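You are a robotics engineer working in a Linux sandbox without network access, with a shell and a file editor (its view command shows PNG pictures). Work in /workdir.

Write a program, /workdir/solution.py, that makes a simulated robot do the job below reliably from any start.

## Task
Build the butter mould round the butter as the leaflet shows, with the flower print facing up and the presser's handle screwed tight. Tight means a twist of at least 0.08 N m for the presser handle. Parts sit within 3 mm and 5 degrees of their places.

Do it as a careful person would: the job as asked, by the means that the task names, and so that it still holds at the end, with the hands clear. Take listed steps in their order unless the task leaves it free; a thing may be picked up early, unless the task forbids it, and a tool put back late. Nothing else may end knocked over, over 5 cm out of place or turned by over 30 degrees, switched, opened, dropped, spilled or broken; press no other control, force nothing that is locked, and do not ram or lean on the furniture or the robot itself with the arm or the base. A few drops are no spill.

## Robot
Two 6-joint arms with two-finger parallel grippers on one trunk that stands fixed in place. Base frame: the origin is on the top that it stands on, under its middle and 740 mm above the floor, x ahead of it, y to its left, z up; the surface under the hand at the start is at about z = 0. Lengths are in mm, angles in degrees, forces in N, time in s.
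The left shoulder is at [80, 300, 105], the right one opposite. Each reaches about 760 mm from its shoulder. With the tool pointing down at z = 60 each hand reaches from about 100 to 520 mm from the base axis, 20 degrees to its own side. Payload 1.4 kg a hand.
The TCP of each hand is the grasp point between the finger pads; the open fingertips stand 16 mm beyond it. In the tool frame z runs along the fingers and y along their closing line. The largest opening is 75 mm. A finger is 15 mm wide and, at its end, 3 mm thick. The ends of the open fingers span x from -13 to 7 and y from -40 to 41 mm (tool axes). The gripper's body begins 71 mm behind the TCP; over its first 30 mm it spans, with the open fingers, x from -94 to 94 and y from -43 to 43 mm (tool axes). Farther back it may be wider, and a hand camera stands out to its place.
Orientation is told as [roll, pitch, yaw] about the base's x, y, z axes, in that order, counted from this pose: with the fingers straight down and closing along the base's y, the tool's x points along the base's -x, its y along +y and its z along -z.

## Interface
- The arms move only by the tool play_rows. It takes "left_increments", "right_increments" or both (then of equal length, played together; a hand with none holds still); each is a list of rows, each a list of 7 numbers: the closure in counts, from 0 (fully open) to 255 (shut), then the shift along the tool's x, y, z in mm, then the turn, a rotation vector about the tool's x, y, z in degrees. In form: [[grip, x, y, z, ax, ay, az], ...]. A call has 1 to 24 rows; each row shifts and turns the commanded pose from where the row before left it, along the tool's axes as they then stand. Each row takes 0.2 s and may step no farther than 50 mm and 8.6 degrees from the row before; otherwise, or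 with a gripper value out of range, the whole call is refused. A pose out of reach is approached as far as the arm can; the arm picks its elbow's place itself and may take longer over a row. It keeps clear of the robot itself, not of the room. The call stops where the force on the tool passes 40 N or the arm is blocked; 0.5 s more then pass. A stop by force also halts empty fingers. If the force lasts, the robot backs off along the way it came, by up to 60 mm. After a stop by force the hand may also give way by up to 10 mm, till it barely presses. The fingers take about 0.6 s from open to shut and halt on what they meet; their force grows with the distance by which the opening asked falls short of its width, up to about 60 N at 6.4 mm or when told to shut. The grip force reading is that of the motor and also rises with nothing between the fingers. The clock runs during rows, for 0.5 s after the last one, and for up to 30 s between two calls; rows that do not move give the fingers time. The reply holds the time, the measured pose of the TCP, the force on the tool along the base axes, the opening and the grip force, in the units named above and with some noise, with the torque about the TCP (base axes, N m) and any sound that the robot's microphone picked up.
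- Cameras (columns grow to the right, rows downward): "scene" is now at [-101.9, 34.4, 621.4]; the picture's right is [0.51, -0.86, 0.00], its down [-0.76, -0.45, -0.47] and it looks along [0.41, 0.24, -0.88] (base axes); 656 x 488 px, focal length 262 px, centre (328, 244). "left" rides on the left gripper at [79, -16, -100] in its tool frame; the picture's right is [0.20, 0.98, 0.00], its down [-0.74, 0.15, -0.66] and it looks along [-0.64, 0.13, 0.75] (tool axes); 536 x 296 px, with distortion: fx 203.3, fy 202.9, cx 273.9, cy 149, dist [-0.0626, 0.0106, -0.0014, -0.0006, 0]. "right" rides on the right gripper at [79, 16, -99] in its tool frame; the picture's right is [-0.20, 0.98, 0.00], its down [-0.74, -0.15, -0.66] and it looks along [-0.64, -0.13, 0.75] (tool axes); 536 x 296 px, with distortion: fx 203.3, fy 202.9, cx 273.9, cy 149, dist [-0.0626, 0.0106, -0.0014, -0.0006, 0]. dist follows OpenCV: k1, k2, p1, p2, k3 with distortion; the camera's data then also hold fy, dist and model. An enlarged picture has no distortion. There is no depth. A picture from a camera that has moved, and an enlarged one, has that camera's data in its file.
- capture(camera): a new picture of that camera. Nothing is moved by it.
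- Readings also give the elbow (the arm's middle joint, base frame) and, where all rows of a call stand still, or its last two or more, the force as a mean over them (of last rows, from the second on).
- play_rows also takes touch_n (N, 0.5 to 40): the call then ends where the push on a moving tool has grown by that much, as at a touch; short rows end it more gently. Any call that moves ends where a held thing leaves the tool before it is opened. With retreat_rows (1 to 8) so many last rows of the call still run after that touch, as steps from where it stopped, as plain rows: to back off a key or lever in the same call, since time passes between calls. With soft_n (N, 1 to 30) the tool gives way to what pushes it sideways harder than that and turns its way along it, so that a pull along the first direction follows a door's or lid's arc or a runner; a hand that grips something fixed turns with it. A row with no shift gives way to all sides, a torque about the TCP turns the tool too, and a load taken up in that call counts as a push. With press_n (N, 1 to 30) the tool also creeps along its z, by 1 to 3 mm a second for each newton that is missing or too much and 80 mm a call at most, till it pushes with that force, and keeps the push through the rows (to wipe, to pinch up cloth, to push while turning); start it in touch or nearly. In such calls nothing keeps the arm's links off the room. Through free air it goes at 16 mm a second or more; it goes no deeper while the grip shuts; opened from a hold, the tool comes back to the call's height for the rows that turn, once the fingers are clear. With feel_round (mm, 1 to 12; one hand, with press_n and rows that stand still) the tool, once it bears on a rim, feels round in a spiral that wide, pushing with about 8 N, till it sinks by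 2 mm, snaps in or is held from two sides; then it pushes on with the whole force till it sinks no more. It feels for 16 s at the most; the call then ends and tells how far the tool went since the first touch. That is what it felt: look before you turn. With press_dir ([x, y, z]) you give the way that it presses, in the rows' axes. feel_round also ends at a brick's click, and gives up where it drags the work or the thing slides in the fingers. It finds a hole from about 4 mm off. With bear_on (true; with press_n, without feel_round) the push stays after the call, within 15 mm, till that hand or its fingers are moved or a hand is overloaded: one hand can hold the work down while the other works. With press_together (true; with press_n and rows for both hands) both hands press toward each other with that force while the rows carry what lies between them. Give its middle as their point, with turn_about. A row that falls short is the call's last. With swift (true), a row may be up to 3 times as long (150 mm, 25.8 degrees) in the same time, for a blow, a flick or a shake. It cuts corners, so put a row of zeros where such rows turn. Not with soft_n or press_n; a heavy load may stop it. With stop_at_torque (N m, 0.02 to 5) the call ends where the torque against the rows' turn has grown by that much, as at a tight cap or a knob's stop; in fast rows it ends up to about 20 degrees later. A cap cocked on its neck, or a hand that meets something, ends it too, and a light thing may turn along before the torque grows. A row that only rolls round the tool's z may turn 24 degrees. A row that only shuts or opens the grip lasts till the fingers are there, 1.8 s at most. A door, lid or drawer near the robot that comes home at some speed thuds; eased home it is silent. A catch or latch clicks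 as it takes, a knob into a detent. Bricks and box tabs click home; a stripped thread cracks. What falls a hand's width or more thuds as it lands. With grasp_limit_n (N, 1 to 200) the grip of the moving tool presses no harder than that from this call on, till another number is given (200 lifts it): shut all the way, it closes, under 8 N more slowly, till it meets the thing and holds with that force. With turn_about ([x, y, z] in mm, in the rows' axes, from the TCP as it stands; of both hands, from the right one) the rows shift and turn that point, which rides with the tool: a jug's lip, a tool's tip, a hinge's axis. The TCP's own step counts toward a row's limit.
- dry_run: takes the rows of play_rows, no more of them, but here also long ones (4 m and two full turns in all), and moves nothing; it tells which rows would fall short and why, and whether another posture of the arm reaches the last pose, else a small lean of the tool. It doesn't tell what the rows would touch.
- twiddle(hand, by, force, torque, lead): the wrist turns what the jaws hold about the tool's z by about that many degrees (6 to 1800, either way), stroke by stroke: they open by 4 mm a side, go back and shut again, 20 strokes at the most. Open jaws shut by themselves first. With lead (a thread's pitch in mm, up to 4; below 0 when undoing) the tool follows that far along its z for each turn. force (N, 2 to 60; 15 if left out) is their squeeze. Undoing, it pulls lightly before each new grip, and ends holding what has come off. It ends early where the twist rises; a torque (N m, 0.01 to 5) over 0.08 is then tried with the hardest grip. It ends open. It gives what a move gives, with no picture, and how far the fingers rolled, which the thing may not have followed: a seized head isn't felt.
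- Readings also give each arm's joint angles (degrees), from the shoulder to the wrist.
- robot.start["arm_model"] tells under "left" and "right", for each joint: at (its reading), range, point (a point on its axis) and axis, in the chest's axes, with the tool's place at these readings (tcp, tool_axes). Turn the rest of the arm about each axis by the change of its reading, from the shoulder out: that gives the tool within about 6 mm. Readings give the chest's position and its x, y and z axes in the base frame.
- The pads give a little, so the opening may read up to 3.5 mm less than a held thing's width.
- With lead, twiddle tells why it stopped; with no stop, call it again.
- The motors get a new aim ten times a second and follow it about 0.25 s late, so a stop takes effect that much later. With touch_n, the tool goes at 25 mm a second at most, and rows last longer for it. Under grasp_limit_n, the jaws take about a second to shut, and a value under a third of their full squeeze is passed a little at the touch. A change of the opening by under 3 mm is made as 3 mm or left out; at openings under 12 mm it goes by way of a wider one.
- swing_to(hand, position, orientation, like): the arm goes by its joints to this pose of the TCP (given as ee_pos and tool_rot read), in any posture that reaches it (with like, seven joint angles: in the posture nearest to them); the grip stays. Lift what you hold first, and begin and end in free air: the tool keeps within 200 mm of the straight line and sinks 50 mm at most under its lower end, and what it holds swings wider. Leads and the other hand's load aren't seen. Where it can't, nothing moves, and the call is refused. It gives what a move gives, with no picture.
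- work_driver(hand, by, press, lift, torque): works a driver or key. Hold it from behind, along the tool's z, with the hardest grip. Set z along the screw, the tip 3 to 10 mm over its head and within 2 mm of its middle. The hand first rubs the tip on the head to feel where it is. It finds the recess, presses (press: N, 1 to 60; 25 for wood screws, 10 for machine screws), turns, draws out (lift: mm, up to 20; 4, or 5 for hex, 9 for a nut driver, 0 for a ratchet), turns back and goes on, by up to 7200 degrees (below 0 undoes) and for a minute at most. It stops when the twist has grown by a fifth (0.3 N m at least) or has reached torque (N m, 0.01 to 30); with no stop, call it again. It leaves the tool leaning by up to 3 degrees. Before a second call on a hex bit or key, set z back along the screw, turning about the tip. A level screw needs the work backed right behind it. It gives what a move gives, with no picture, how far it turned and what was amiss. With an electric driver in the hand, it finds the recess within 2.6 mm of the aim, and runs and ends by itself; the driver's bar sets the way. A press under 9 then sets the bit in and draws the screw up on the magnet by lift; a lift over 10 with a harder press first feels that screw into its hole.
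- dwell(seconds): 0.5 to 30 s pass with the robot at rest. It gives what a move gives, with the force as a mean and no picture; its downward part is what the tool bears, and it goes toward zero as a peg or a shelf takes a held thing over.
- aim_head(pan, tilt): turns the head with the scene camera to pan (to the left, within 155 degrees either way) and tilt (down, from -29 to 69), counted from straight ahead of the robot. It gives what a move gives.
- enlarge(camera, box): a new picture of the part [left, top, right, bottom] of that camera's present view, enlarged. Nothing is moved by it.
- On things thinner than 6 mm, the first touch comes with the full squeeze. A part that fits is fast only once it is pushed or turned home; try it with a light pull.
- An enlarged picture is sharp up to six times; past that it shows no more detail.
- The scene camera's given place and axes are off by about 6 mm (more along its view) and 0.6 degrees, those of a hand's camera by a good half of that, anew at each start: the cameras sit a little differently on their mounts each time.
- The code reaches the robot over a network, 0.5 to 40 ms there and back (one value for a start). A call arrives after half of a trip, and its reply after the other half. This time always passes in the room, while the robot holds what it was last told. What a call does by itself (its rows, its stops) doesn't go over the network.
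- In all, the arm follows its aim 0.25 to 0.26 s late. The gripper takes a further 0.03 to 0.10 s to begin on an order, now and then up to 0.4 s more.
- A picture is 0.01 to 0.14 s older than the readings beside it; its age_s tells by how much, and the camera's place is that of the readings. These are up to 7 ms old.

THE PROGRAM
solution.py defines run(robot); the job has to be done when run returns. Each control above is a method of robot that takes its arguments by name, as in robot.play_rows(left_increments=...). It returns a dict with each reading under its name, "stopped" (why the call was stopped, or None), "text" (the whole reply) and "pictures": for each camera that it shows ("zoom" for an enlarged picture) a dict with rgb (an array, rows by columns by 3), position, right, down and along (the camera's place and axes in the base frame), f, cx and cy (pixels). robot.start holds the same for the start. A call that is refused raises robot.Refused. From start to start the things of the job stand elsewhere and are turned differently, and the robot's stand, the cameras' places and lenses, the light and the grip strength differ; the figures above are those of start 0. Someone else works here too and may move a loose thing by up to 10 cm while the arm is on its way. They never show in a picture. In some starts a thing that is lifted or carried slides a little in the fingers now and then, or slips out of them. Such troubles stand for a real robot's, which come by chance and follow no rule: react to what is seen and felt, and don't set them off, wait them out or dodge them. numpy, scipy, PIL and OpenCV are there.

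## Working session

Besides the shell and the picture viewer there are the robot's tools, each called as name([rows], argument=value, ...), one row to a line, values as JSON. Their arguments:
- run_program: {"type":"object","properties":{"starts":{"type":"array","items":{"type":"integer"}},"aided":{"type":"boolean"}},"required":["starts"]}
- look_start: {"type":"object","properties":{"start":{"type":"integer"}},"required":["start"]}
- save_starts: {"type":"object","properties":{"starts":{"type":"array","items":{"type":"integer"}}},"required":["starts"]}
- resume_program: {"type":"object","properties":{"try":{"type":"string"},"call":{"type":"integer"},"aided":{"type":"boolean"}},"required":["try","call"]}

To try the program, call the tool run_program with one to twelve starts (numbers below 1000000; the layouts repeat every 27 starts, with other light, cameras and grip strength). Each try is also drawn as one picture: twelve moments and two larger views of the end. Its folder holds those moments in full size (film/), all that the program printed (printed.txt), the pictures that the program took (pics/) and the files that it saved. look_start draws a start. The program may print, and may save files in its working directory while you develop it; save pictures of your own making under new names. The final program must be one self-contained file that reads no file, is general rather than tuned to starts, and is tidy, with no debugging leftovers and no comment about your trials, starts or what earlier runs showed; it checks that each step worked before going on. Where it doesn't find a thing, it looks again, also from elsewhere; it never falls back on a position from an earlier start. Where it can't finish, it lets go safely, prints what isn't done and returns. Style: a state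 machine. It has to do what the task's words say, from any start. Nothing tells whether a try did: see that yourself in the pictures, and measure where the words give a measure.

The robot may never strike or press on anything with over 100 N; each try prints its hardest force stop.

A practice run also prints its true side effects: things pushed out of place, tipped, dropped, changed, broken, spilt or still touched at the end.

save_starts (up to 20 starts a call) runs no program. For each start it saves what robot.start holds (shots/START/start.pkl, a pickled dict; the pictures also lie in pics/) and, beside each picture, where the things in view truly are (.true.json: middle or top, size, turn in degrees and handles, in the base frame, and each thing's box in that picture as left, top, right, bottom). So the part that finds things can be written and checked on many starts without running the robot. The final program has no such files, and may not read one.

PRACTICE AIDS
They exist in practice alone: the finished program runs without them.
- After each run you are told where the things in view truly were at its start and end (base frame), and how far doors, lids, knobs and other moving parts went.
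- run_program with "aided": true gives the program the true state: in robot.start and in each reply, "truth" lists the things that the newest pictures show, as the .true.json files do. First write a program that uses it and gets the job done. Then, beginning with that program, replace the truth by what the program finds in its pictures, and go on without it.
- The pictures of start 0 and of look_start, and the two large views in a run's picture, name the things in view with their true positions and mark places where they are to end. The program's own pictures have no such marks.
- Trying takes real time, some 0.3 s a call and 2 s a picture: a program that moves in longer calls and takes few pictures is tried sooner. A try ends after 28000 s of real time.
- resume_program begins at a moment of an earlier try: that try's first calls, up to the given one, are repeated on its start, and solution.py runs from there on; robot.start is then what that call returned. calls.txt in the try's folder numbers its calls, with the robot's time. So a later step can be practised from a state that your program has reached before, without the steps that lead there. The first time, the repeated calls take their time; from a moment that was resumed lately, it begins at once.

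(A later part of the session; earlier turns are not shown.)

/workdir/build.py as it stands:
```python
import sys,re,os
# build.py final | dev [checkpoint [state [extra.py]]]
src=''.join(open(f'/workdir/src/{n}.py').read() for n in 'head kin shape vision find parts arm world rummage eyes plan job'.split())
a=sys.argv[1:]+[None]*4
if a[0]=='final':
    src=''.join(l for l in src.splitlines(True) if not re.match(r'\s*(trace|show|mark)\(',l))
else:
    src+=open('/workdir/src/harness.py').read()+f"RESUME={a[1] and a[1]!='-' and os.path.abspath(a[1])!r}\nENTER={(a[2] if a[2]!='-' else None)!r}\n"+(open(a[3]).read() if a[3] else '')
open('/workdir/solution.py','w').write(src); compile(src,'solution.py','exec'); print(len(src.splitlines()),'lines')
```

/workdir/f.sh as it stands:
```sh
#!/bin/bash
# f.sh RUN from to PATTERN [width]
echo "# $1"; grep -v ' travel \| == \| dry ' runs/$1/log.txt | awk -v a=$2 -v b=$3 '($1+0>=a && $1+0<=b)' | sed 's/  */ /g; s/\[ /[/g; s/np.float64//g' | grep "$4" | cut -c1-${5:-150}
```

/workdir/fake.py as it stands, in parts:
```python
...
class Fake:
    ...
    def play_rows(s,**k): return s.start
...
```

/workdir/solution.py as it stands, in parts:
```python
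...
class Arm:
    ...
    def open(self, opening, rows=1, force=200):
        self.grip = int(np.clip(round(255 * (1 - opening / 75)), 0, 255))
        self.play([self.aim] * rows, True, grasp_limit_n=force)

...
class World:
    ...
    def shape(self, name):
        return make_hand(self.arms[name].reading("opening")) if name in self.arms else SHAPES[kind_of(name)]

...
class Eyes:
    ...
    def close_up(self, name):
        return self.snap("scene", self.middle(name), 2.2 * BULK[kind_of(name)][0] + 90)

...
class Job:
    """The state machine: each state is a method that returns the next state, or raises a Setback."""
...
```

```bash
cd /workdir && cat src/parts.py | sed -n 1,75p; cat tmp/bt.py; cat tmp/rp.py
```

```text
# ---------------------------------------------------------------- the things of the job

def make_base():
    shape = Shape().block("base", (-130, 130, -70, 70, 0, 25), bevel=0.1,
                          hollows=[(-100.5, 100.5, y - 6.5, y + 6.5, 17, 25) for y in (-32, 32)])
    for x in (-42, 42):
        shape.lathe("brass", [(3.45, 25), (3.45, 30), (1.9, 32)], (x, 0), 12)
    return shape


def make_plate():
    shape = Shape().block("pale", (-54, 54, -25, 25, 0, 12))
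    for x in (-42, 42):
        shape.marking(circle(x, 0, 4.3), 12, "hollow", "pale")
    return shape


def make_leaflet():
    foot, top = ([[-210, y, z], [210, y, z], [210, y - 5, z], [-210, y - 5, z]] for y, z in ((98, 3), (-53, 265)))
    return Shape().prism("white", foot, top).lines([[*foot[:2], [0, 0.87, 0.5], -UP]], False)


def make_hand(opening):
    shape = Shape()
    for s in (-1, 1):
        tip, knuckle, root = ([[x0, s * (opening / 2 + y0), z], [x1, s * (opening / 2 + y0), z],
                               [x1, s * (opening / 2 + y1), z], [x0, s * (opening / 2 + y1), z]]
                              for z, x0, x1, y0, y1 in FINGER)
        shape.prism("hand", tip, knuckle).prism("hand", knuckle, root)
        shape.lines([[tip[1], tip[2], UP, [1, 0, 0]]], False)
    return shape.solid(box_planes((-94, 6, -28 - opening / 2, 28 + opening / 2, -85, -55)), "hand")


FINGER = [(16, -6, 6.5, 0, 2.75), (-9.8, -25.3, 6.5, 0, 7.3), (-56, -73.6, 7.2, 4.9, 26)]
HANDLE_PROFILE = [(14, 0), (14, 16), (18, 30), (18, 40), (13, 48), (6, 51)]
SHAPES = {
    "base": make_base(),
    "plate": make_plate(),
    "butter": Shape().rounded("butter", (-52, 52, -23.5, 23.5, 0, 48), 4),
    "side": Shape().block("pale", (-100, 100, -6, 6, 0, 76), cuts=[(x - 7.5, x + 7.5, -6, 6, 68, 76) for x in (-83, 83)],
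                          hollows=[(x - 6.2, x + 6.2, -6, -2.2, 0, 76) for x in (-61.3, 61.3)]),
    "end": Shape().block("pale", (-29, 29, -5.7, 5.7, 0, 68)),
    "yoke": Shape().block("dark", (-51, 51, -7, 7, 0, 42), cuts=[(-39, 39, -7, 7, 0, 22)]),
    "presser": Shape().block("pale", (-54, 54, -25, 25, 0, 15)).lathe("brass", [(6, 15), (6, 26.5), (4.5, 29)]),
    "handle": Shape().lathe("dark", HANDLE_PROFILE, facets=32),
    "rack": Shape().block("dark", (-90, 90, -66, 66, 0, 22), cuts=[(-90, 90, y - 7, y + 7, 8, 22) for y in (-46, 0, 46)]),
    "saucer": Shape().block("white", (-75, 75, -45, 45, 0, 12), cuts=[(-70, 70, -40, 40, 4, 12)], bevel=0.5),
    "crock": Shape().lathe("dark", [(79, 0), (106, 46), (108, 130), (100, 193)]),
    "bowl": Shape().lathe("white", [(84, 0), (150, 85)]),
    "leaflet": make_leaflet(),
}
# Half length, half width, height and the radius by which the outline is rounded out.
BULK = {"base": (130, 70, 25, 0), "plate": (54, 25, 12, 0), "butter": (52, 23.5, 48, 0), "side": (100, 6, 76, 0),
        "end": (29, 5.7, 68, 0), "yoke": (51, 7, 42, 0), "presser": (54, 25, 15, 0), "handle": (0, 0, 51, 18),
        "rack": (90, 66, 22, 0), "saucer": (75, 45, 12, 0), "crock": (0, 0, 193, 108), "bowl": (0, 0, 85, 150),
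        "leaflet": (210, 98, 265, 0)}
# What the arms keep clear of, as poses and bulks.
HULLS = {kind: [(np.eye(4), bulk)] for kind, bulk in BULK.items()} | {
    "presser": [(np.eye(4), BULK["presser"]), (np.eye(4), (0, 0, 29, 6))],
    "crock": [(shift(z=z), (0, 0, 198 - z, r)) for z, r in ((0, 99), (25, 113))],
    "bowl": [(shift(z=z), (0, 0, 89 - z, r)) for z, r in ((0, 107), (25, 126), (50, 140), (68, 154))],
    "leaflet": [(shift(y=98) @ turn("x", 30) @ shift(y=-45), (215, 50, 310, 0))]}
IN_RACK = {"side 1": flat(0, 46, 0, 8), "side 2": flat(0, 0, 0, 8), "end 1": flat(-47, -46, 0, 8), "end 2": flat(47, -46, 0, 8)}
PLACES = {"plate": shift(z=25), "butter": shift(z=37), "side A": flat(0, 32, 0, 17), "side B": flat(0, -32, 180, 17),
          "end A": flat(61.3, 0, 90, 25), "end B": flat(-61.3, 0, 90, 25), "yoke A": flat(83, 0, 90, 63),
          "yoke B": flat(-83, 0, 90, 63), "presser": shift(z=85), "handle": shift(z=100)}
SPINS = {"side": [0], "handle": range(0, 360, 15)}
LYING = shift(z=17) @ turn("y", 82) @ shift(z=-25.5)
USUAL_REST = {"base": shift(z=3), "butter": shift(z=2), "handle": LYING}


def nearest_place(kind, T):
    """The place in the mould, either way round, that is nearest to this pose."""
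# history of a part's true offset in the base's axes: bt.py KIND RUN
import sys,re,glob,numpy as np
kind=sys.argv[1]
for d in sorted(glob.glob(f'/workdir/runs/{sys.argv[2]}*')):
    base=None; out=[]; st=''; last=None
    for l in open(d+'/log.txt'):
        w=l.split()
        if len(w)>3 and w[2]=='==': st=w[3][:4]+(':'+w[4][:2] if len(w)>4 else '')
        if ' TRUTH ' in l:
            for m in re.findall(r"(\w+)\((-?\d+),(-?\d+),(-?\d+) y(-?\d+) t(\d+)\)",l):
                v=list(map(int,m[1:]))
                if m[0]=='base': base=v
                if m[0]==kind and base and abs(v[2]-{'butter':64,'presser':103}[kind])<2:
                    a=np.radians(base[3]); dx,dy=v[0]-base[0],v[1]-base[1]; o=np.array([dx*np.cos(a)+dy*np.sin(a),-dx*np.sin(a)+dy*np.cos(a)])
                    if np.hypot(*o)<15 and (last is None or np.hypot(*(o-last))>1.2): out.append('%s %s(%.1f,%.1f)'%(w[0],st,*o)); last=o
    print(d.split('start')[-1],*out[:8])
# replay watches: rp.py KINDS RUNGLOB...   (env PATCH = python code applied after loading)
import os,sys,glob,json,re as _re
os.chdir('/workdir'); SRC=''.join(open(f'src/{n}.py').read() for n in 'head kin shape vision find parts arm world rummage eyes plan job'.split())
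for a,b in json.loads(os.environ.get('SUB','[]')): assert a in SRC,a; SRC=SRC.replace(a,b)
os.makedirs('/tmp/rp',exist_ok=True); H=open('src/harness.py').read(); os.chdir('/tmp/rp'); exec(SRC+H); os.chdir('/workdir')
from PIL import Image
def pic(f):
    d=json.load(open(f[:-4]+'.json')); d['rgb']=np.array(Image.open(f).convert('RGB')); return d
class Fake:
    n=0;t=0;dir=None
    class Refused(Exception): pass
    def capture(s,camera): s.n+=1; return {'pictures':{camera:pic(s.files[s.n])}}
    def enlarge(s,camera,box): s.n+=1; return {'pictures':{'zoom':pic(s.files[s.n])}}
def files(d):
    ns=[int(l.split()[0]) for l in open(d+'/calls.txt') if 'capture' in l or 'enlarge' in l]
    fs=[f for f in sorted(glob.glob(d+'/pics/*.png'),key=lambda f:int(f.split('/')[-1].split('_')[0]))]
    return dict(zip(ns[::-1],fs[::-1]))
ROBOT=Fake(); VERB=int(os.environ.get('V',0)); OUT=[]
def trace(*a):
    if a[0]=='  ERR': OUT.append(a[3])
    if VERB: print(ROBOT.n,*[f"{x:.2f}" if isinstance(x,(float,np.floating)) else x for x in a])
draw_=show
def show(job,v,label,num=None):
    if VERB and isinstance(v,list):
        os.chdir('/tmp/rp'); [draw_(job,x,label,ROBOT.n-len(v)+1+k) for k,x in enumerate(v)]; os.chdir('/workdir')
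    if isinstance(v,list): compare(job,label)
def known(log,n):
    KNOWN.clear()
    for l in log:
        if ' TRUTH ' in l and int(l.split()[0])<=n:
            now=[(m[0],*map(int,m[1:])) for m in _re.findall(r"(\w+)\((-?\d+),(-?\d+),(-?\d+) y(-?\d+) t(\d+)\)",l)]
            KNOWN[:]=[t for t in KNOWN if t[0] in('side','end','yoke') or t[0] not in [x[0] for x in now]]+now
def tryw(job):
    try: job.watch()
    except Setback as e: print("setback",ROBOT.dir,ROBOT.n,e)
def load_ck(d,n):
    ROBOT.files=files(d); ROBOT.dir=d; job,state,ROBOT.n=Loader(open(f'{d}/ck/{n:04d}.pkl','rb')).load(); return job
if __name__=='__main__':
  for kind in sys.argv[1].split(','):
    E=[]
    for d in [d for g in sys.argv[2:] for d in sorted(glob.glob(f'runs/{g}*'))]:
        log=open(d+'/log.txt').read().splitlines(); job=None
        for l in log:
            w=l.split()
            if w[2:4]==['==','line_up'] and w[4]==kind and job is None: job=load_ck(d,int(w[0])); OUT.clear()
            elif job and w[2]=='watch': ROBOT.n=int(w[0])-3; known(log,int(w[0])); job.gripping=lambda:True; tryw(job)
            elif job and w[2]=='==':
                if OUT and w[3]!='recover': E.append(OUT[-1]); VERB and print(d,w[0],OUT[-1])
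                job=None
    E=np.array(E); print(kind,len(E),'mean',E.mean(0),'rms',np.sqrt((E**2).mean(0)),'worst x',np.sort(np.abs(E[:,0]))[-4:],'y',np.sort(np.abs(E[:,1]))[-3:])
```

```bash
cd /workdir && cat > tmp/stop_sides.py <<'E'
_choose = Job.choose
def choose(self):
    if "side A" in self.filled and "side B" in self.filled:
        self.eyes.close_up("butter"); return None
    return _choose(self)
Job.choose = choose
E
python3 build.py dev - - tmp/stop_sides.py
```

```text
2654 lines
```

run_program(starts=[298,313,315,318,319,320,321,322,323,324,325,326], aided=true)

```text
start 298: the program ran to its end; ended at 275 s after 241 calls; force stops 0; side effects: none; picture: runs/073_start298/film.png
truly, at the start (base frame, mm): butter mould base middle [309.0, 75.0, 18.0], turned -98.0 degrees; flower print plate middle [182.0, -327.0, 6.0], turned -25.0 degrees; chilled butter block middle [238.0, -162.0, 28.0], turned -111.0 degrees; grooved side board middle [416.0, 346.0, 46.0], turned -99.0 degrees; end board middle [318.0, 314.0, 42.0], turned -9.0 degrees; clamping yoke middle [345.0, 550.0, 21.0], turned -129.0 degrees; grooved side board middle [371.0, 353.0, 46.0], turned -99.0 degrees; end board middle [333.0, 406.0, 42.0], turned -9.0 degrees; clamping yoke middle [517.0, 483.0, 21.0], turned -102.0 degrees; presser plate middle [115.0, 10.0, 15.0], turned 73.0 degrees; presser handle middle [396.0, -113.0, 17.0], turned 37.0 degrees; milk setting bowl middle [444.0, -456.0, 42.0], turned -105.0 degrees; butter saucer middle [238.0, -162.0, 6.0], turned -111.0 degrees; leaflet middle [586.0, -85.0, 133.0], turned -101.0 degrees; board rack middle [371.0, 353.0, 11.0], turned -99.0 degrees
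truly, at the end (base frame, mm): butter mould base middle [309.0, 74.0, 18.0], turned -98.0 degrees; flower print plate middle [309.0, 75.0, 34.0], turned 82.0 degrees; chilled butter block middle [309.0, 74.0, 64.0], turned -99.0 degrees; grooved side board middle [341.0, 70.0, 58.0], turned -98.0 degrees; end board middle [318.0, 314.0, 42.0], turned -9.0 degrees; clamping yoke middle [345.0, 550.0, 21.0], turned -129.0 degrees; grooved side board middle [278.0, 79.0, 58.0], turned 82.0 degrees; presser plate middle [115.0, 10.0, 15.0], turned 73.0 degrees; presser handle middle [396.0, -113.0, 17.0], turned 37.0 degrees; butter saucer middle [238.0, -162.0, 6.0], turned -111.0 degrees; leaflet middle [586.0, -85.0, 133.0], turned -101.0 degrees; board rack middle [371.0, 353.0, 11.0], turned -99.0 degrees

start 313: the program ran to its end; ended at 230 s after 205 calls; force stops 0; side effects: none; picture: runs/073_start313/film.png
truly, at the start (base frame, mm): butter mould base middle [295.0, 129.0, 18.0], turned 154.0 degrees; flower print plate middle [199.0, -36.0, 6.0], turned -69.0 degrees; chilled butter block middle [405.0, -117.0, 28.0], turned 66.0 degrees; grooved side board middle [468.0, 354.0, 46.0], turned -104.0 degrees; end board middle [368.0, 330.0, 42.0], turned -14.0 degrees; clamping yoke middle [173.0, 460.0, 21.0], turned 141.0 degrees; grooved side board middle [424.0, 365.0, 46.0], turned -104.0 degrees; end board middle [390.0, 421.0, 42.0], turned -14.0 degrees; clamping yoke middle [418.0, 595.0, 21.0], turned -99.0 degrees; presser plate middle [225.0, -253.0, 15.0], turned 173.0 degrees; presser handle middle [341.0, -241.0, 17.0], turned -11.0 degrees; milk setting bowl middle [507.0, -406.0, 42.0], turned -103.0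 degrees; butter saucer middle [412.0, -108.0, 6.0], turned -129.0 degrees; board rack middle [424.0, 365.0, 11.0], turned -104.0 degrees; leaflet middle [657.0, -20.0, 133.0], turned -102.0 degrees
truly, at the end (base frame, mm): butter mould base middle [295.0, 129.0, 18.0], turned 154.0 degrees; flower print plate middle [296.0, 129.0, 34.0], turned -26.0 degrees; chilled butter block middle [295.0, 128.0, 64.0], turned 153.0 degrees; grooved side board middle [310.0, 157.0, 58.0], turned -26.0 degrees; end board middle [367.0, 330.0, 42.0], turned -14.0 degrees; clamping yoke middle [173.0, 460.0, 21.0], turned 141.0 degrees; grooved side board middle [282.0, 100.0, 58.0], turned 154.0 degrees; clamping yoke middle [418.0, 595.0, 21.0], turned -99.0 degrees; presser plate middle [225.0, -253.0, 15.0], turned 173.0 degrees; presser handle middle [341.0, -241.0, 17.0], turned -11.0 degrees; butter saucer middle [412.0, -108.0, 6.0], turned -129.0 degrees; board rack middle [423.0, 365.0, 11.0], turned -104.0 degrees; leaflet middle [657.0, -20.0, 133.0], turned -102.0 degrees

start 315: the program ran to its end; ended at 314 s after 275 calls; force stops 0; side effects: none; picture: runs/073_start315/film.png
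truly, at the start (base frame, mm): butter mould base middle [259.0, -223.0, 18.0], turned -85.0 degrees; flower print plate middle [112.0, -468.0, 6.0], turned 134.0 degrees; chilled butter block middle [433.0, -261.0, 24.0], turned 134.0 degrees; grooved side board middle [259.0, 90.0, 46.0], turned -76.0 degrees; end board middle [180.0, 23.0, 42.0], turned 14.0 degrees; clamping yoke middle [411.0, -161.0, 21.0], turned -61.0 degrees; grooved side board middle [214.0, 79.0, 46.0], turned -76.0 degrees; end board middle [158.0, 114.0, 42.0], turned 14.0 degrees; clamping yoke middle [252.0, 272.0, 21.0], turned 50.0 degrees; presser plate middle [156.0, -606.0, 15.0], turned 25.0 degrees; presser handle middle [406.0, -690.0, 17.0], turned -177.0 degrees; butter saucer middle [392.0, -450.0, 6.0], turned -82.0 degrees; cream crock middle [548.0, 298.0, 97.0], turned -82.0 degrees; board rack middle [214.0, 79.0, 11.0], turned -76.0 degrees; leaflet middle [651.0, -146.0, 133.0], turned -89.0 degrees; milk setting bowl middle [666.0, -645.0, 42.0], turned -82.0 degrees
truly, at the end (base frame, mm): butter mould base middle [259.0, -223.0, 18.0], turned -86.0 degrees; flower print plate middle [259.0, -224.0, 34.0], turned -85.0 degrees; chilled butter block middle [258.0, -222.0, 64.0], turned -86.0 degrees; grooved side board middle [226.0, -225.0, 58.0], turned 94.0 degrees; end board middle [180.0, 23.0, 42.0], turned 14.0 degrees; clamping yoke middle [411.0, -161.0, 21.0], turned -61.0 degrees; grooved side board middle [291.0, -221.0, 58.0], turned -86.0 degrees; end board middle [158.0, 114.0, 42.0], turned 14.0 degrees; clamping yoke middle [252.0, 272.0, 21.0], turned 50.0 degrees; board rack middle [214.0, 79.0, 11.0], turned -76.0 degrees; butter saucer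 middle [392.0, -450.0, 6.0], turned -82.0 degrees; leaflet middle [651.0, -146.0, 133.0], turned -89.0 degrees
A step has not worked: the side 1 does not sit right.

start 318: the program ran to its end; ended at 235 s after 214 calls; force stops 0; side effects: none; picture: runs/073_start318/film.png
truly, at the start (base frame, mm): butter mould base middle [327.0, 22.0, 18.0], turned -61.0 degrees; flower print plate middle [186.0, -211.0, 6.0], turned -170.0 degrees; chilled butter block middle [212.0, -408.0, 24.0], turned 112.0 degrees; grooved side board middle [320.0, 283.0, 46.0], turned -84.0 degrees; end board middle [234.0, 227.0, 42.0], turned 6.0 degrees; clamping yoke middle [452.0, 329.0, 21.0], turned -148.0 degrees; grooved side board middle [275.0, 278.0, 46.0], turned -84.0 degrees; end board middle [224.0, 320.0, 42.0], turned 6.0 degrees; clamping yoke middle [379.0, 476.0, 21.0], turned -24.0 degrees; presser plate middle [386.0, -448.0, 15.0], turned 84.0 degrees; presser handle middle [250.0, -271.0, 17.0], turned 102.0 degrees; butter saucer middle [371.0, -219.0, 6.0], turned -84.0 degrees; board rack middle [275.0, 278.0, 11.0], turned -84.0 degrees; cream crock middle [548.0, 524.0, 97.0], turned -84.0 degrees; leaflet middle [660.0, 179.0, 133.0], turned -89.0 degrees; milk setting bowl middle [639.0, -422.0, 42.0], turned -84.0 degrees
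truly, at the end (base frame, mm): butter mould base middle [327.0, 22.0, 18.0], turned -61.0 degrees; flower print plate middle [327.0, 23.0, 34.0], turned 119.0 degrees; chilled butter block middle [326.0, 22.0, 64.0], turned 120.0 degrees; grooved side board middle [355.0, 38.0, 58.0], turned -61.0 degrees; end board middle [234.0, 227.0, 42.0], turned 6.0 degrees; clamping yoke middle [452.0, 329.0, 21.0], turned -148.0 degrees; grooved side board middle [300.0, 7.0, 58.0], turned 119.0 degrees; clamping yoke middle [379.0, 476.0, 21.0], turned -24.0 degrees; presser plate middle [386.0, -448.0, 15.0], turned 84.0 degrees; presser handle middle [250.0, -271.0, 17.0], turned 102.0 degrees; butter saucer middle [371.0, -219.0, 6.0], turned -84.0 degrees; board rack middle [275.0, 278.0, 11.0], turned -84.0 degrees; leaflet middle [660.0, 179.0, 133.0], turned -89.0 degrees

start 319: the program ran to its end; ended at 583 s after 465 calls; force stops 0; side effects: none; picture: runs/073_start319/film.png
truly, at the start (base frame, mm): butter mould base middle [400.0, 23.0, 18.0], turned -24.0 degrees; flower print plate middle [169.0, -34.0, 6.0], turned 66.0 degrees; chilled butter block middle [302.0, -450.0, 24.0], turned -4.0 degrees; grooved side board middle [417.0, 279.0, 46.0], turned -103.0 degrees; end board middle [317.0, 254.0, 42.0], turned -13.0 degrees; clamping yoke middle [188.0, 468.0, 21.0], turned -31.0 degrees; grooved side board middle [372.0, 290.0, 46.0], turned -103.0 degrees; end board middle [338.0, 346.0, 42.0], turned -13.0 degrees; clamping yoke middle [332.0, 486.0, 21.0], turned 177.0 degrees; presser plate middle [189.0, -320.0, 15.0], turned -72.0 degrees; presser handle middle [287.0, -364.0, 17.0], turned 173.0 degrees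; board rack middle [372.0, 290.0, 11.0], turned -103.0 degrees; butter saucer middle [347.0, -240.0, 6.0], turned -90.0 degrees; milk setting bowl middle [593.0, -469.0, 42.0], turned -90.0 degrees; cream crock middle [599.0, 481.0, 97.0], turned -90.0 degrees; leaflet middle [686.0, -25.0, 133.0], turned -91.0 degrees
truly, at the end (base frame, mm): butter mould base middle [400.0, 23.0, 18.0], turned -24.0 degrees; flower print plate middle [400.0, 23.0, 34.0], turned 156.0 degrees; chilled butter block middle [399.0, 22.0, 64.0], turned 156.0 degrees; grooved side board middle [413.0, 52.0, 58.0], turned -24.0 degrees; end board middle [317.0, 254.0, 42.0], turned -13.0 degrees; clamping yoke middle [188.0, 468.0, 21.0], turned -31.0 degrees; grooved side board middle [387.0, -7.0, 58.0], turned 156.0 degrees; clamping yoke middle [332.0, 486.0, 21.0], turned 177.0 degrees; presser plate middle [189.0, -320.0, 15.0], turned -72.0 degrees; presser handle middle [287.0, -364.0, 17.0], turned 173.0 degrees; leaflet middle [686.0, -25.0, 133.0], turned -91.0 degrees; board rack middle [372.0, 290.0, 11.0], turned -103.0 degrees; butter saucer middle [347.0, -240.0, 6.0], turned -90.0 degrees
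A step has not worked: the arm stopped in row 4 (right hand): the held thing left the tool.
A step has not worked: the arm stopped in row 4 (left hand): the held thing left the tool.
A step has not worked: the side 1 does not sit right.
A step has not worked: the side 1 does not sit right.

start 320: the program ran to its end; ended at 274 s after 238 calls; force stops 0; side effects: none; picture: runs/073_start320/film.png
truly, at the start (base frame, mm): butter mould base middle [398.0, 187.0, 18.0], turned -19.0 degrees; flower print plate middle [149.0, -6.0, 6.0], turned 99.0 degrees; chilled butter block middle [257.0, -64.0, 24.0], turned -101.0 degrees; grooved side board middle [453.0, 466.0, 46.0], turned -110.0 degrees; end board middle [350.0, 454.0, 42.0], turned -20.0 degrees; clamping yoke middle [524.0, 490.0, 21.0], turned 171.0 degrees; grooved side board middle [409.0, 482.0, 46.0], turned -110.0 degrees; end board middle [383.0, 543.0, 42.0], turned -20.0 degrees; clamping yoke middle [444.0, 745.0, 21.0], turned -63.0 degrees; presser plate middle [53.0, -125.0, 15.0], turned 51.0 degrees; presser handle middle [269.0, -235.0, 17.0], turned -39.0 degrees; milk setting bowl middle [534.0, -302.0, 42.0], turned -102.0 degrees; board rack middle [409.0, 482.0, 11.0], turned -110.0 degrees; butter saucer middle [342.0, -27.0, 6.0], turned -102.0 degrees
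truly, at the end (base frame, mm): butter mould base middle [398.0, 187.0, 18.0], turned -19.0 degrees; flower print plate middle [397.0, 187.0, 34.0], turned 160.0 degrees; chilled butter block middle [397.0, 188.0, 64.0], turned -19.0 degrees; grooved side board middle [408.0, 217.0, 58.0], turned -19.0 degrees; clamping yoke middle [524.0, 490.0, 21.0], turned 171.0 degrees; grooved side board middle [388.0, 157.0, 58.0], turned 160.0 degrees; end board middle [382.0, 543.0, 42.0], turned -20.0 degrees; clamping yoke middle [444.0, 745.0, 21.0], turned -63.0 degrees; presser plate middle [53.0, -125.0, 15.0], turned 51.0 degrees; presser handle middle [269.0, -235.0, 17.0], turned -39.0 degrees; leaflet middle [674.0, 82.0, 133.0], turned -110.0 degrees; butter saucer middle [342.0, -27.0, 6.0], turned -102.0 degrees; board rack middle [408.0, 483.0, 11.0], turned -110.0 degrees

start 321: the program ran to its end; ended at 298 s after 239 calls; force stops 0; side effects: none; picture: runs/073_start321/film.png
truly, at the start (base frame, mm): butter mould base middle [300.0, -186.0, 18.0], turned 18.0 degrees; flower print plate middle [487.0, -554.0, 6.0], turned -133.0 degrees; chilled butter block middle [494.0, -190.0, 24.0], turned -86.0 degrees; grooved side board middle [343.0, 160.0, 46.0], turned -52.0 degrees; end board middle [300.0, 66.0, 42.0], turned 38.0 degrees; clamping yoke middle [254.0, -71.0, 21.0], turned 117.0 degrees; grooved side board middle [307.0, 131.0, 46.0], turned -52.0 degrees; end board middle [242.0, 140.0, 42.0], turned 38.0 degrees; clamping yoke middle [258.0, 335.0, 21.0], turned -156.0 degrees; presser plate middle [195.0, -441.0, 15.0], turned 123.0 degrees; presser handle middle [336.0, -418.0, 17.0], turned 73.0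 degrees; board rack middle [307.0, 131.0, 11.0], turned -52.0 degrees; cream crock middle [522.0, 414.0, 97.0], turned -78.0 degrees; butter saucer middle [428.0, -344.0, 6.0], turned -78.0 degrees; leaflet middle [646.0, 2.0, 133.0], turned -64.0 degrees
truly, at the end (base frame, mm): butter mould base middle [300.0, -186.0, 18.0], turned 18.0 degrees; flower print plate middle [300.0, -186.0, 34.0], turned 19.0 degrees; chilled butter block middle [300.0, -186.0, 64.0], turned -162.0 degrees; grooved side board middle [290.0, -156.0, 58.0], turned 18.0 degrees; end board middle [300.0, 66.0, 42.0], turned 38.0 degrees; clamping yoke middle [254.0, -71.0, 21.0], turned 117.0 degrees; grooved side board middle [310.0, -216.0, 58.0], turned -162.0 degrees; end board middle [242.0, 139.0, 42.0], turned 38.0 degrees; clamping yoke middle [258.0, 335.0, 21.0], turned -156.0 degrees; presser plate middle [195.0, -441.0, 15.0], turned 123.0 degrees; presser handle middle [336.0, -418.0, 17.0], turned 73.0 degrees; butter saucer middle [428.0, -344.0, 6.0], turned -78.0 degrees; board rack middle [307.0, 131.0, 11.0], turned -52.0 degrees; leaflet middle [646.0, 2.0, 133.0], turned -64.0 degrees

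start 322: the program ran to its end; ended at 324 s after 256 calls; force stops 0; side effects: none; picture: runs/073_start322/film.png
truly, at the start (base frame, mm): butter mould base middle [285.0, -239.0, 18.0], turned 162.0 degrees; flower print plate middle [186.0, -416.0, 6.0], turned 94.0 degrees; chilled butter block middle [36.0, -492.0, 24.0], turned 128.0 degrees; grooved side board middle [343.0, 19.0, 46.0], turned -104.0 degrees; end board middle [242.0, -4.0, 42.0], turned -14.0 degrees; clamping yoke middle [452.0, -30.0, 21.0], turned -19.0 degrees; grooved side board middle [298.0, 30.0, 46.0], turned -104.0 degrees; end board middle [265.0, 87.0, 42.0], turned -14.0 degrees; clamping yoke middle [124.0, -69.0, 21.0], turned -169.0 degrees; presser plate middle [200.0, -675.0, 15.0], turned -28.0 degrees; presser handle middle [402.0, -505.0, 17.0], turned -177.0 degrees; leaflet middle [609.0, -269.0, 133.0], turned -99.0 degrees; butter saucer middle [306.0, -461.0, 6.0], turned -97.0 degrees; cream crock middle [642.0, 225.0, 97.0], turned -97.0 degrees; board rack middle [298.0, 30.0, 11.0], turned -104.0 degrees; milk setting bowl middle [522.0, -718.0, 42.0], turned -97.0 degrees
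truly, at the end (base frame, mm): butter mould base middle [285.0, -239.0, 18.0], turned 162.0 degrees; flower print plate middle [285.0, -239.0, 34.0], turned 162.0 degrees; chilled butter block middle [284.0, -238.0, 64.0], turned 161.0 degrees; grooved side board middle [295.0, -208.0, 58.0], turned -18.0 degrees; end board middle [241.0, -4.0, 42.0], turned -14.0 degrees; clamping yoke middle [452.0, -30.0, 21.0], turned -19.0 degrees; grooved side board middle [275.0, -269.0, 58.0], turned 162.0 degrees; end board middle [265.0, 87.0, 42.0], turned -14.0 degrees; clamping yoke middle [124.0, -69.0, 21.0], turned -169.0 degrees; presser plate middle [200.0, -675.0, 15.0], turned -28.0 degrees; presser handle middle [402.0, -505.0, 17.0], turned -177.0 degrees; board rack middle [297.0, 30.0, 11.0], turned -104.0 degrees; butter saucer middle [306.0, -461.0, 6.0], turned -97.0 degrees; leaflet middle [609.0, -269.0, 133.0], turned -99.0 degrees

start 323: the program ran to its end; ended at 222 s after 214 calls; force stops 0; side effects: none; picture: runs/073_start323/film.png
truly, at the start (base frame, mm): butter mould base middle [343.0, 276.0, 18.0], turned 114.0 degrees; flower print plate middle [114.0, -180.0, 6.0], turned -77.0 degrees; chilled butter block middle [333.0, 14.0, 28.0], turned -86.0 degrees; grooved side board middle [267.0, 531.0, 46.0], turned -84.0 degrees; end board middle [180.0, 475.0, 42.0], turned 6.0 degrees; clamping yoke middle [76.0, 612.0, 21.0], turned 113.0 degrees; grooved side board middle [221.0, 526.0, 46.0], turned -84.0 degrees; end board middle [170.0, 568.0, 42.0], turned 6.0 degrees; clamping yoke middle [83.0, 766.0, 21.0], turned -123.0 degrees; presser plate middle [149.0, 178.0, 15.0], turned -98.0 degrees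; presser handle middle [183.0, -24.0, 17.0], turned 85.0 degrees; leaflet middle [590.0, 409.0, 133.0], turned -79.0 degrees; milk setting bowl middle [586.0, -168.0, 42.0], turned -83.0 degrees; butter saucer middle [333.0, 14.0, 6.0], turned -86.0 degrees; board rack middle [221.0, 526.0, 11.0], turned -84.0 degrees
truly, at the end (base frame, mm): butter mould base middle [343.0, 276.0, 18.0], turned 114.0 degrees; flower print plate middle [342.0, 275.0, 34.0], turned -66.0 degrees; chilled butter block middle [342.0, 276.0, 64.0], turned -64.0 degrees; grooved side board middle [372.0, 288.0, 58.0], turned -66.0 degrees; end board middle [180.0, 475.0, 42.0], turned 6.0 degrees; clamping yoke middle [76.0, 612.0, 21.0], turned 113.0 degrees; grooved side board middle [313.0, 263.0, 58.0], turned 114.0 degrees; clamping yoke middle [83.0, 766.0, 21.0], turned -123.0 degrees; presser plate middle [149.0, 178.0, 15.0], turned -98.0 degrees; presser handle middle [183.0, -24.0, 17.0], turned 85.0 degrees; leaflet middle [590.0, 409.0, 133.0], turned -79.0 degrees; board rack middle [221.0, 526.0, 11.0], turned -84.0 degrees; butter saucer middle [333.0, 14.0, 6.0], turned -86.0 degrees

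start 324: the program ran to its end; ended at 372 s after 319 calls; force stops 0; side effects: none; picture: runs/073_start324/film.png
truly, at the start (base frame, mm): butter mould base middle [431.0, 371.0, 18.0], turned -9.0 degrees; flower print plate middle [83.0, 105.0, 6.0], turned -102.0 degrees; chilled butter block middle [480.0, 195.0, 24.0], turned -103.0 degrees; grooved side board middle [220.0, 466.0, 46.0], turned -122.0 degrees; end board middle [118.0, 475.0, 42.0], turned -32.0 degrees; clamping yoke middle [367.0, 770.0, 21.0], turned 70.0 degrees; grooved side board middle [181.0, 490.0, 46.0], turned -122.0 degrees; end board middle [167.0, 554.0, 42.0], turned -32.0 degrees; clamping yoke middle [242.0, 655.0, 21.0], turned -59.0 degrees; presser plate middle [168.0, -52.0, 15.0], turned 24.0 degrees; presser handle middle [343.0, -37.0, 17.0], turned -58.0 degrees; milk setting bowl middle [538.0, -160.0, 42.0], turned -94.0 degrees; butter saucer middle [311.0, 88.0, 6.0], turned -94.0 degrees; leaflet middle [682.0, 300.0, 133.0], turned -94.0 degrees; board rack middle [181.0, 490.0, 11.0], turned -122.0 degrees
truly, at the end (base frame, mm): butter mould base middle [431.0, 371.0, 18.0], turned -9.0 degrees; flower print plate middle [431.0, 371.0, 34.0], turned -9.0 degrees; chilled butter block middle [432.0, 371.0, 64.0], turned -10.0 degrees; grooved side board middle [425.0, 339.0, 58.0], turned 171.0 degrees; end board middle [118.0, 475.0, 42.0], turned -32.0 degrees; clamping yoke middle [367.0, 770.0, 21.0], turned 70.0 degrees; grooved side board middle [436.0, 402.0, 58.0], turned -9.0 degrees; end board middle [167.0, 554.0, 42.0], turned -32.0 degrees; clamping yoke middle [242.0, 655.0, 21.0], turned -59.0 degrees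; presser plate middle [168.0, -52.0, 15.0], turned 24.0 degrees; presser handle middle [343.0, -37.0, 17.0], turned -58.0 degrees; leaflet middle [682.0, 300.0, 133.0], turned -94.0 degrees; board rack middle [181.0, 490.0, 11.0], turned -122.0 degrees; butter saucer middle [311.0, 88.0, 6.0], turned -94.0 degrees; cream crock middle [621.0, 786.0, 97.0], turned -94.0 degrees

start 325: the program ran to its end; ended at 303 s after 267 calls; force stops 0; side effects: none; picture: runs/073_start325/film.png
truly, at the start (base frame, mm): butter mould base middle [309.0, 75.0, 18.0], turned -98.0 degrees; flower print plate middle [182.0, -327.0, 6.0], turned -25.0 degrees; chilled butter block middle [238.0, -162.0, 28.0], turned -111.0 degrees; grooved side board middle [416.0, 346.0, 46.0], turned -99.0 degrees; end board middle [318.0, 314.0, 42.0], turned -9.0 degrees; clamping yoke middle [345.0, 550.0, 21.0], turned -129.0 degrees; grooved side board middle [371.0, 353.0, 46.0], turned -99.0 degrees; end board middle [333.0, 406.0, 42.0], turned -9.0 degrees; clamping yoke middle [517.0, 483.0, 21.0], turned -102.0 degrees; presser plate middle [115.0, 10.0, 15.0], turned 73.0 degrees; presser handle middle [396.0, -113.0, 17.0], turned 37.0 degrees; milk setting bowl middle [444.0, -456.0, 42.0], turned -105.0 degrees; butter saucer middle [238.0, -162.0, 6.0], turned -111.0 degrees; leaflet middle [586.0, -85.0, 133.0], turned -101.0 degrees; board rack middle [371.0, 353.0, 11.0], turned -99.0 degrees
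truly, at the end (base frame, mm): butter mould base middle [309.0, 75.0, 18.0], turned -98.0 degrees; flower print plate middle [310.0, 74.0, 34.0], turned -98.0 degrees; chilled butter block middle [309.0, 75.0, 64.0], turned -97.0 degrees; grooved side board middle [341.0, 71.0, 58.0], turned -98.0 degrees; clamping yoke middle [345.0, 550.0, 21.0], turned -129.0 degrees; grooved side board middle [278.0, 79.0, 58.0], turned 82.0 degrees; end board middle [333.0, 406.0, 42.0], turned -9.0 degrees; presser plate middle [115.0, 10.0, 15.0], turned 73.0 degrees; presser handle middle [396.0, -113.0, 17.0], turned 37.0 degrees; butter saucer middle [238.0, -162.0, 6.0], turned -111.0 degrees; leaflet middle [586.0, -85.0, 133.0], turned -101.0 degrees; board rack middle [371.0, 353.0, 11.0], turned -99.0 degrees

start 326: the program ran to its end; ended at 284 s after 253 calls; force stops 0; side effects: none; picture: runs/073_start326/film.png
truly, at the start (base frame, mm): butter mould base middle [401.0, 66.0, 18.0], turned -155.0 degrees; flower print plate middle [137.0, -109.0, 6.0], turned 170.0 degrees; chilled butter block middle [338.0, -191.0, 28.0], turned -82.0 degrees; grooved side board middle [368.0, 398.0, 46.0], turned -93.0 degrees; end board middle [274.0, 355.0, 42.0], turned -3.0 degrees; clamping yoke middle [453.0, 494.0, 21.0], turned -172.0 degrees; grooved side board middle [322.0, 400.0, 46.0], turned -93.0 degrees; end board middle [278.0, 449.0, 42.0], turned -3.0 degrees; clamping yoke middle [364.0, 561.0, 21.0], turned 37.0 degrees; presser plate middle [208.0, -382.0, 15.0], turned -151.0 degrees; presser handle middle [374.0, -370.0, 17.0], turned -23.0 degrees; butter saucer middle [338.0, -191.0, 6.0], turned -82.0 degrees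; board rack middle [322.0, 400.0, 11.0], turned -93.0 degrees; milk setting bowl middle [592.0, -390.0, 42.0], turned -92.0 degrees; cream crock middle [642.0, 559.0, 97.0], turned -92.0 degrees
truly, at the end (base frame, mm): butter mould base middle [401.0, 66.0, 18.0], turned -155.0 degrees; flower print plate middle [402.0, 66.0, 34.0], turned -156.0 degrees; chilled butter block middle [402.0, 66.0, 64.0], turned 24.0 degrees; grooved side board middle [414.0, 37.0, 58.0], turned -155.0 degrees; clamping yoke middle [453.0, 494.0, 21.0], turned -172.0 degrees; grooved side board middle [388.0, 95.0, 58.0], turned 25.0 degrees; end board middle [278.0, 449.0, 42.0], turned -3.0 degrees; clamping yoke middle [364.0, 561.0, 21.0], turned 37.0 degrees; presser plate middle [208.0, -382.0, 15.0], turned -151.0 degrees; presser handle middle [374.0, -370.0, 17.0], turned -23.0 degrees; butter saucer middle [338.0, -191.0, 6.0], turned -82.0 degrees; leaflet middle [700.0, 164.0, 133.0], turned -98.0 degrees; board rack middle [322.0, 400.0, 11.0], turned -93.0 degrees
```

```bash
cd /workdir && python3 build.py final >/dev/null && cp solution.py final_v18.py && mkdir -p src_v18 && cp src/*.py src_v18/; grep -H " butter 4[0-9]\.[0-9][0-9] " runs/073*/log.txt | sed 's/runs.073_start//; s/.log.txt://' | awk '{printf "%s:%s %s %s %s | ",$1,$2,$5,$6,$7}'; echo; grep -H "STOPPED\|SETBACK" runs/073*/log.txt | cut -c10-130; python3 tmp/bt.py butter 073; ./f.sh 073_start319 0 999 "LEG\|SETBACK\|CHECK\|== straighten\| grasp \[" 150
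```

```text
298:112 44.80 45.40 3.90 | 313:81 44.80 45.20 3.20 | 315:81 44.80 45.40 3.40 | 318:92 44.80 45.20 3.90 | 319:105 44.80 45.60 3.60 | 320:81 44.80 45.20 3.70 | 321:82 44.80 45.10 3.20 | 322:116 44.80 45.40 4.00 | 323:99 44.80 45.20 3.30 | 324:144 44.80 45.40 3.60 | 325:127 44.80 44.00 8.60 | 326:81 44.80 45.20 3.80 | 
start315/log.txt: 218   257 SETBACK the side 1 does not sit right
start319/log.txt: 106   128 STOPPED play_rows stopped in row 4 (right hand): the held thing left the tool; the commanded 
start319/log.txt: 106   128 SETBACK the arm stopped in row 4 (right hand): the held thing left the tool
start319/log.txt: 221   267 STOPPED play_rows stopped in row 4 (left hand): the held thing left the tool; the commanded p
start319/log.txt: 221   267 SETBACK the arm stopped in row 4 (left hand): the held thing left the tool
start319/log.txt: 313   388 SETBACK the side 1 does not sit right
start319/log.txt: 383   487 SETBACK the side 1 does not sit right
start325/log.txt: 127   140 STOPPED play_rows stopped in row 1 (right hand): the held thing left the tool; the commanded 
298 132 rele:bu(1.0,0.1)
313 95 line:bu(-0.4,0.9)
315 99 rele:bu(-1.2,-1.9)
318 105 line:bu(-0.5,-0.9)
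319 128 line:bu(-0.5,-1.3)
320 94 line:bu(-1.3,0.6)
321 99 rele:bu(0.0,0.0)
322 133 rele:bu(1.3,-0.6)
323 115 rele:bu(0.4,0.9)
324 157 line:bu(1.0,0.2) 164 line:bu(-1.8,-1.3) 168 line:bu(-1.0,-0.2) 180 rele:bu(1.0,0.2)
325 139 line:bu(1.0,0.1)
326 97 line:bu(-0.8,-1.8) 113 line:bu(0.9,-0.4) 118 rele:bu(-0.9,0.4)
# 073_start319
 23 28 LEG plate left plate lean 10.00 [-1.74 0. 19.39] 0.62 [404.99 20.63 27.99] 50
 26 42 LEG plate left plate lean 10.00 [-1.74 0. 19.39] 0.20 [404.22 20.53 27.95] 50
 36 54 grasp [0.03 1.3 1.76 0.2 0.36 -0.08] 49.00 50.40
 89 93 CHECK plate True [-0.13 -0.04 0.16 -0.25 0.05 0.15]
 89 93 LEG butter right butter lean 30.00 [-5. 0. 33.11] 1.31 [404.28 22.17 39.9 ] 47
 94 115 LEG butter right butter lean -10.00 [1.74 0. 32.8 ] 0.79 [403.31 22.18 39.9 ] 47
 105 126 grasp [-0.36 0.47 0.44 -0.09 0.06 0.07] 45.60 3.60
 106 128 SETBACK the arm stopped in row 4 (right hand): the held thing left the tool
 107 130 LEG butter right butter lean -9.94 [-1.46 0. 33.29] 0.63 [403.36 21.77 39.88] 47
 144 171 CHECK butter True [-0.12 -0.79 -0.01 0. 0.01 0. ]
 144 171 LEG side 2 left side A lean 10.00 [76.74 -0. 72.89] 0.78 [390.51 -7.69 19.9 ] 12
 155 188 grasp [-0.37 -1.19 0.14 0.06 -0.05 0.23] 11.60 51.20
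 209 252 CHECK side 2 True [-0.38 0.25 0.01 0.02 0.04 0.05]
 209 252 LEG side 1 left side B lean 5.00 [-75.87 0. 72.51] 0.59 [416.36 50.7 19.88] 12
 219 264 grasp [0.07 0.4 0.57 -0.21 0.15 -0.11] 11.60 51.20
 221 267 SETBACK the arm stopped in row 4 (left hand): the held thing left the tool
 244 295 LEG side 1 left side B lean 20.00 [71.58 0. 73.26] 0.72 [416.7 50.69 19.89] 12
 254 313 grasp [0.6 0.12 -0.03 -0.21 -0.08 0.11] 11.60 50.80
 313 388 CHECK side 1 True [4.31 -0.97 5.16 -0.14 -2.14 -0.19]
 313 388 SETBACK the side 1 does not sit right
 327 403 LEG side 1 left side B lean 20.00 [-78.42 0. 73.26] 0.37 [416.71 50.61 19.89] 12
 339 424 grasp [0.39 -0.35 1.78 -0.13 -0.35 -0.07] 11.60 51.20
 383 487 CHECK side 1 True [7.24 -0.56 4.27 -0.14 -2.24 -0.12]
 383 487 SETBACK the side 1 does not sit right
 397 501 LEG side 1 left side B lean 30.00 [70. 0. 73.11] 0.65 [416.76 50.57 19.87] 12
 400 514 LEG side 1 left side B lean 30.00 [70. 0. 73.11] 0.65 [416.73 50.58 19.86] 12
 411 526 grasp [-0.17 0.79 -0.49 -0.02 -0.16 -0.15] 11.60 51.50
 464 582 CHECK side 1 True [0.27 -0.43 0. -0.07 0.05 0.05]
```

```bash
cd /workdir && cat > tmp/g7.py <<'E'
import numpy as np
def run(robot):
    rng=np.random.default_rng(0); out=open('g.txt','w')
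    def go(a,b,n):
        c=[int(round(255*(1-o/75))) for o in (a,b)]
        r=robot.play_rows(left_increments=[[c[0],0,0,0,0,0,0]]*n,right_increments=[[c[1],0,0,0,0,0,0]]*n,grasp_limit_n=200)
        return [75*(1-x/255) for x in c],[r['left_opening'],r['right_opening']]
    for k in range(60):
        go(*(60+6*rng.random(2)),1); pa,p=go(*(50+3*rng.random(2)),3); a,q=go(*(44+1.5*rng.random(2)),4)
        print(*['%.2f'%x for h in (0,1) for x in (pa[h],p[h],a[h],q[h])],file=out,flush=True)
E
cp tmp/g7.py solution.py
```

```text
(no output)
```

resume_program(try="073_start325", call=1)

```text
start 325: the program ran to its end; ended at 228 s after 180 calls; force stops 0; side effects: none; picture: runs/074_start325/film.png
truly, at the start (base frame, mm): butter mould base middle [309.0, 75.0, 18.0], turned -98.0 degrees; flower print plate middle [182.0, -327.0, 6.0], turned -25.0 degrees; chilled butter block middle [238.0, -162.0, 28.0], turned -111.0 degrees; grooved side board middle [416.0, 346.0, 46.0], turned -99.0 degrees; end board middle [318.0, 314.0, 42.0], turned -9.0 degrees; clamping yoke middle [345.0, 550.0, 21.0], turned -129.0 degrees; grooved side board middle [371.0, 353.0, 46.0], turned -99.0 degrees; end board middle [333.0, 406.0, 42.0], turned -9.0 degrees; clamping yoke middle [517.0, 483.0, 21.0], turned -102.0 degrees; presser plate middle [115.0, 10.0, 15.0], turned 73.0 degrees; presser handle middle [396.0, -113.0, 17.0], turned 37.0 degrees; milk setting bowl middle [444.0, -456.0, 42.0], turned -105.0 degrees; butter saucer middle [238.0, -162.0, 6.0], turned -111.0 degrees; leaflet middle [586.0, -85.0, 133.0], turned -101.0 degrees; board rack middle [371.0, 353.0, 11.0], turned -99.0 degrees
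truly, at the end (base frame, mm): butter mould base middle [309.0, 75.0, 18.0], turned -98.0 degrees; flower print plate middle [182.0, -327.0, 6.0], turned -25.0 degrees; chilled butter block middle [238.0, -162.0, 28.0], turned -111.0 degrees; grooved side board middle [416.0, 346.0, 46.0], turned -99.0 degrees; end board middle [318.0, 314.0, 42.0], turned -9.0 degrees; clamping yoke middle [345.0, 550.0, 21.0], turned -129.0 degrees; grooved side board middle [371.0, 353.0, 46.0], turned -99.0 degrees; end board middle [333.0, 406.0, 42.0], turned -9.0 degrees; clamping yoke middle [517.0, 483.0, 21.0], turned -102.0 degrees; presser plate middle [115.0, 10.0, 15.0], turned 73.0 degrees; presser handle middle [396.0, -113.0, 17.0], turned 37.0 degrees; milk setting bowl middle [444.0, -456.0, 42.0], turned -105.0 degrees; butter saucer middle [238.0, -162.0, 6.0], turned -111.0 degrees; leaflet middle [586.0, -85.0, 133.0], turned -101.0 degrees; board rack middle [371.0, 353.0, 11.0], turned -99.0 degrees; cream crock middle [698.0, 459.0, 97.0], turned -105.0 degrees
```

resume_program(try="073_start321", call=1)

```text
start 321: the program ran to its end; ended at 228 s after 180 calls; force stops 0; side effects: none; picture: runs/075_start321/film.png
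truly, at the start (base frame, mm): butter mould base middle [300.0, -186.0, 18.0], turned 18.0 degrees; flower print plate middle [487.0, -554.0, 6.0], turned -133.0 degrees; chilled butter block middle [494.0, -190.0, 24.0], turned -86.0 degrees; grooved side board middle [343.0, 160.0, 46.0], turned -52.0 degrees; end board middle [300.0, 66.0, 42.0], turned 38.0 degrees; clamping yoke middle [254.0, -71.0, 21.0], turned 117.0 degrees; grooved side board middle [307.0, 131.0, 46.0], turned -52.0 degrees; end board middle [242.0, 140.0, 42.0], turned 38.0 degrees; clamping yoke middle [258.0, 335.0, 21.0], turned -156.0 degrees; presser plate middle [195.0, -441.0, 15.0], turned 123.0 degrees; presser handle middle [336.0, -418.0, 17.0], turned 73.0 degrees; board rack middle [307.0, 131.0, 11.0], turned -52.0 degrees; cream crock middle [522.0, 414.0, 97.0], turned -78.0 degrees; butter saucer middle [428.0, -344.0, 6.0], turned -78.0 degrees; leaflet middle [646.0, 2.0, 133.0], turned -64.0 degrees
truly, at the end (base frame, mm): butter mould base middle [300.0, -186.0, 18.0], turned 18.0 degrees; flower print plate middle [487.0, -554.0, 6.0], turned -133.0 degrees; chilled butter block middle [494.0, -190.0, 24.0], turned -86.0 degrees; grooved side board middle [343.0, 160.0, 46.0], turned -52.0 degrees; end board middle [300.0, 66.0, 42.0], turned 38.0 degrees; clamping yoke middle [254.0, -71.0, 21.0], turned 117.0 degrees; grooved side board middle [307.0, 131.0, 46.0], turned -52.0 degrees; end board middle [242.0, 140.0, 42.0], turned 38.0 degrees; clamping yoke middle [258.0, 335.0, 21.0], turned -156.0 degrees; presser plate middle [195.0, -441.0, 15.0], turned 123.0 degrees; presser handle middle [336.0, -418.0, 17.0], turned 73.0 degrees; butter saucer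 middle [428.0, -344.0, 6.0], turned -78.0 degrees; cream crock middle [522.0, 414.0, 97.0], turned -78.0 degrees; leaflet middle [646.0, 2.0, 133.0], turned -64.0 degrees; board rack middle [307.0, 131.0, 11.0], turned -52.0 degrees
```

```bash
cd /workdir && cp final_v17.py solution.py; cat > tmp/g7a.py <<'E'
import numpy as np,glob,sys
for f in sorted(glob.glob('/workdir/runs/07[4-9]*/g.txt')):
    a=np.loadtxt(f)
    if a.shape[1]!=8: continue
    for h in (0,1):
        pa,p,ask,q=a[:,4*h:4*h+4].T; fr=(p-ask)%1; o=np.argsort(fr)
        print(f[14:26],'LR'[h],' '.join('%d:%+d'%(100*fr[i],round(10*(q[i]-ask[i]))) for i in o))
E
python3 tmp/g7a.py
```

```text
074_start325 L 0:+0 0:+0 0:+0 10:+0 10:+0 10:+0 10:+0 10:+0 18:+3 18:+3 18:+3 28:+3 28:+3 28:+3 28:+3 28:+3 30:+3 39:+3 39:+3 39:+3 39:+3 39:+3 39:+3 49:-4 49:-4 59:-4 59:-4 60:-3 60:-3 69:-4 69:-4 69:-4 69:-4 69:-4 69:-4 69:-4 69:-4 71:-3 71:-3 78:-1 81:-3 81:-3 81:-3 81:-3 81:-3 81:-3 81:-3 81:-3 81:-3 81:-3 88:-1 88:-1 89:+0 89:+0 89:+0 89:+0 89:+0 98:-1 98:-1 98:-1
074_start325 R 0:+0 0:+0 0:+0 0:+0 0:+0 10:+0 10:+0 10:+0 10:+0 10:+0 10:+0 18:+3 18:+3 39:+3 39:+3 39:+3 39:+3 39:+3 49:-4 50:+3 50:+3 50:+3 59:-4 59:-4 59:-4 60:-3 60:-3 60:-3 69:-4 69:-4 69:-4 69:-4 69:-4 69:-4 69:-4 71:-3 71:-3 78:-1 78:-1 78:-1 81:-3 81:-3 81:-3 81:-3 81:-3 81:-3 81:-3 81:-3 88:-1 89:+0 89:+0 89:+0 98:-1 98:-1 98:-1 98:-1 98:-1 98:-1 98:-1 98:-1
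075_start321 L 0:+1 0:+1 0:+1 0:+1 0:+1 8:+4 8:+4 8:+4 8:+4 8:+4 10:+1 10:+1 10:+1 10:+1 10:+1 28:+4 28:+4 28:+4 39:+4 39:+4 39:+4 39:+4 39:+4 39:-3 39:+4 39:-3 40:+2 50:-2 50:-2 59:-3 59:-3 67:+0 67:+0 69:-3 69:-3 69:-3 69:-3 69:-3 69:-3 69:-3 69:-3 71:-2 71:-2 79:+1 79:+1 79:+1 81:-2 81:-2 81:-2 81:-2 81:-2 81:-2 81:-2 81:-2 81:-2 81:-2 88:+0 98:+0 98:+0 98:+0
075_start321 R 0:+1 0:+1 0:+1 10:+1 10:+1 10:+1 10:+1 10:+1 10:+1 28:+4 28:+4 39:-3 39:+4 39:+4 39:+4 39:-3 39:+4 39:+4 39:-3 50:+2 50:-2 50:+2 50:-2 50:+2 59:-3 67:+0 69:-3 69:-3 69:-3 69:-3 69:-3 69:-3 69:-3 71:-2 71:-2 71:-2 79:+1 79:+1 79:+1 79:+1 79:+1 81:-2 81:-2 81:-2 81:-2 81:-2 81:-2 81:-2 81:-2 88:+0 88:+0 88:+0 98:+0 98:+0 98:+0 98:+0 98:+0 98:+0 98:+0 98:+0
```

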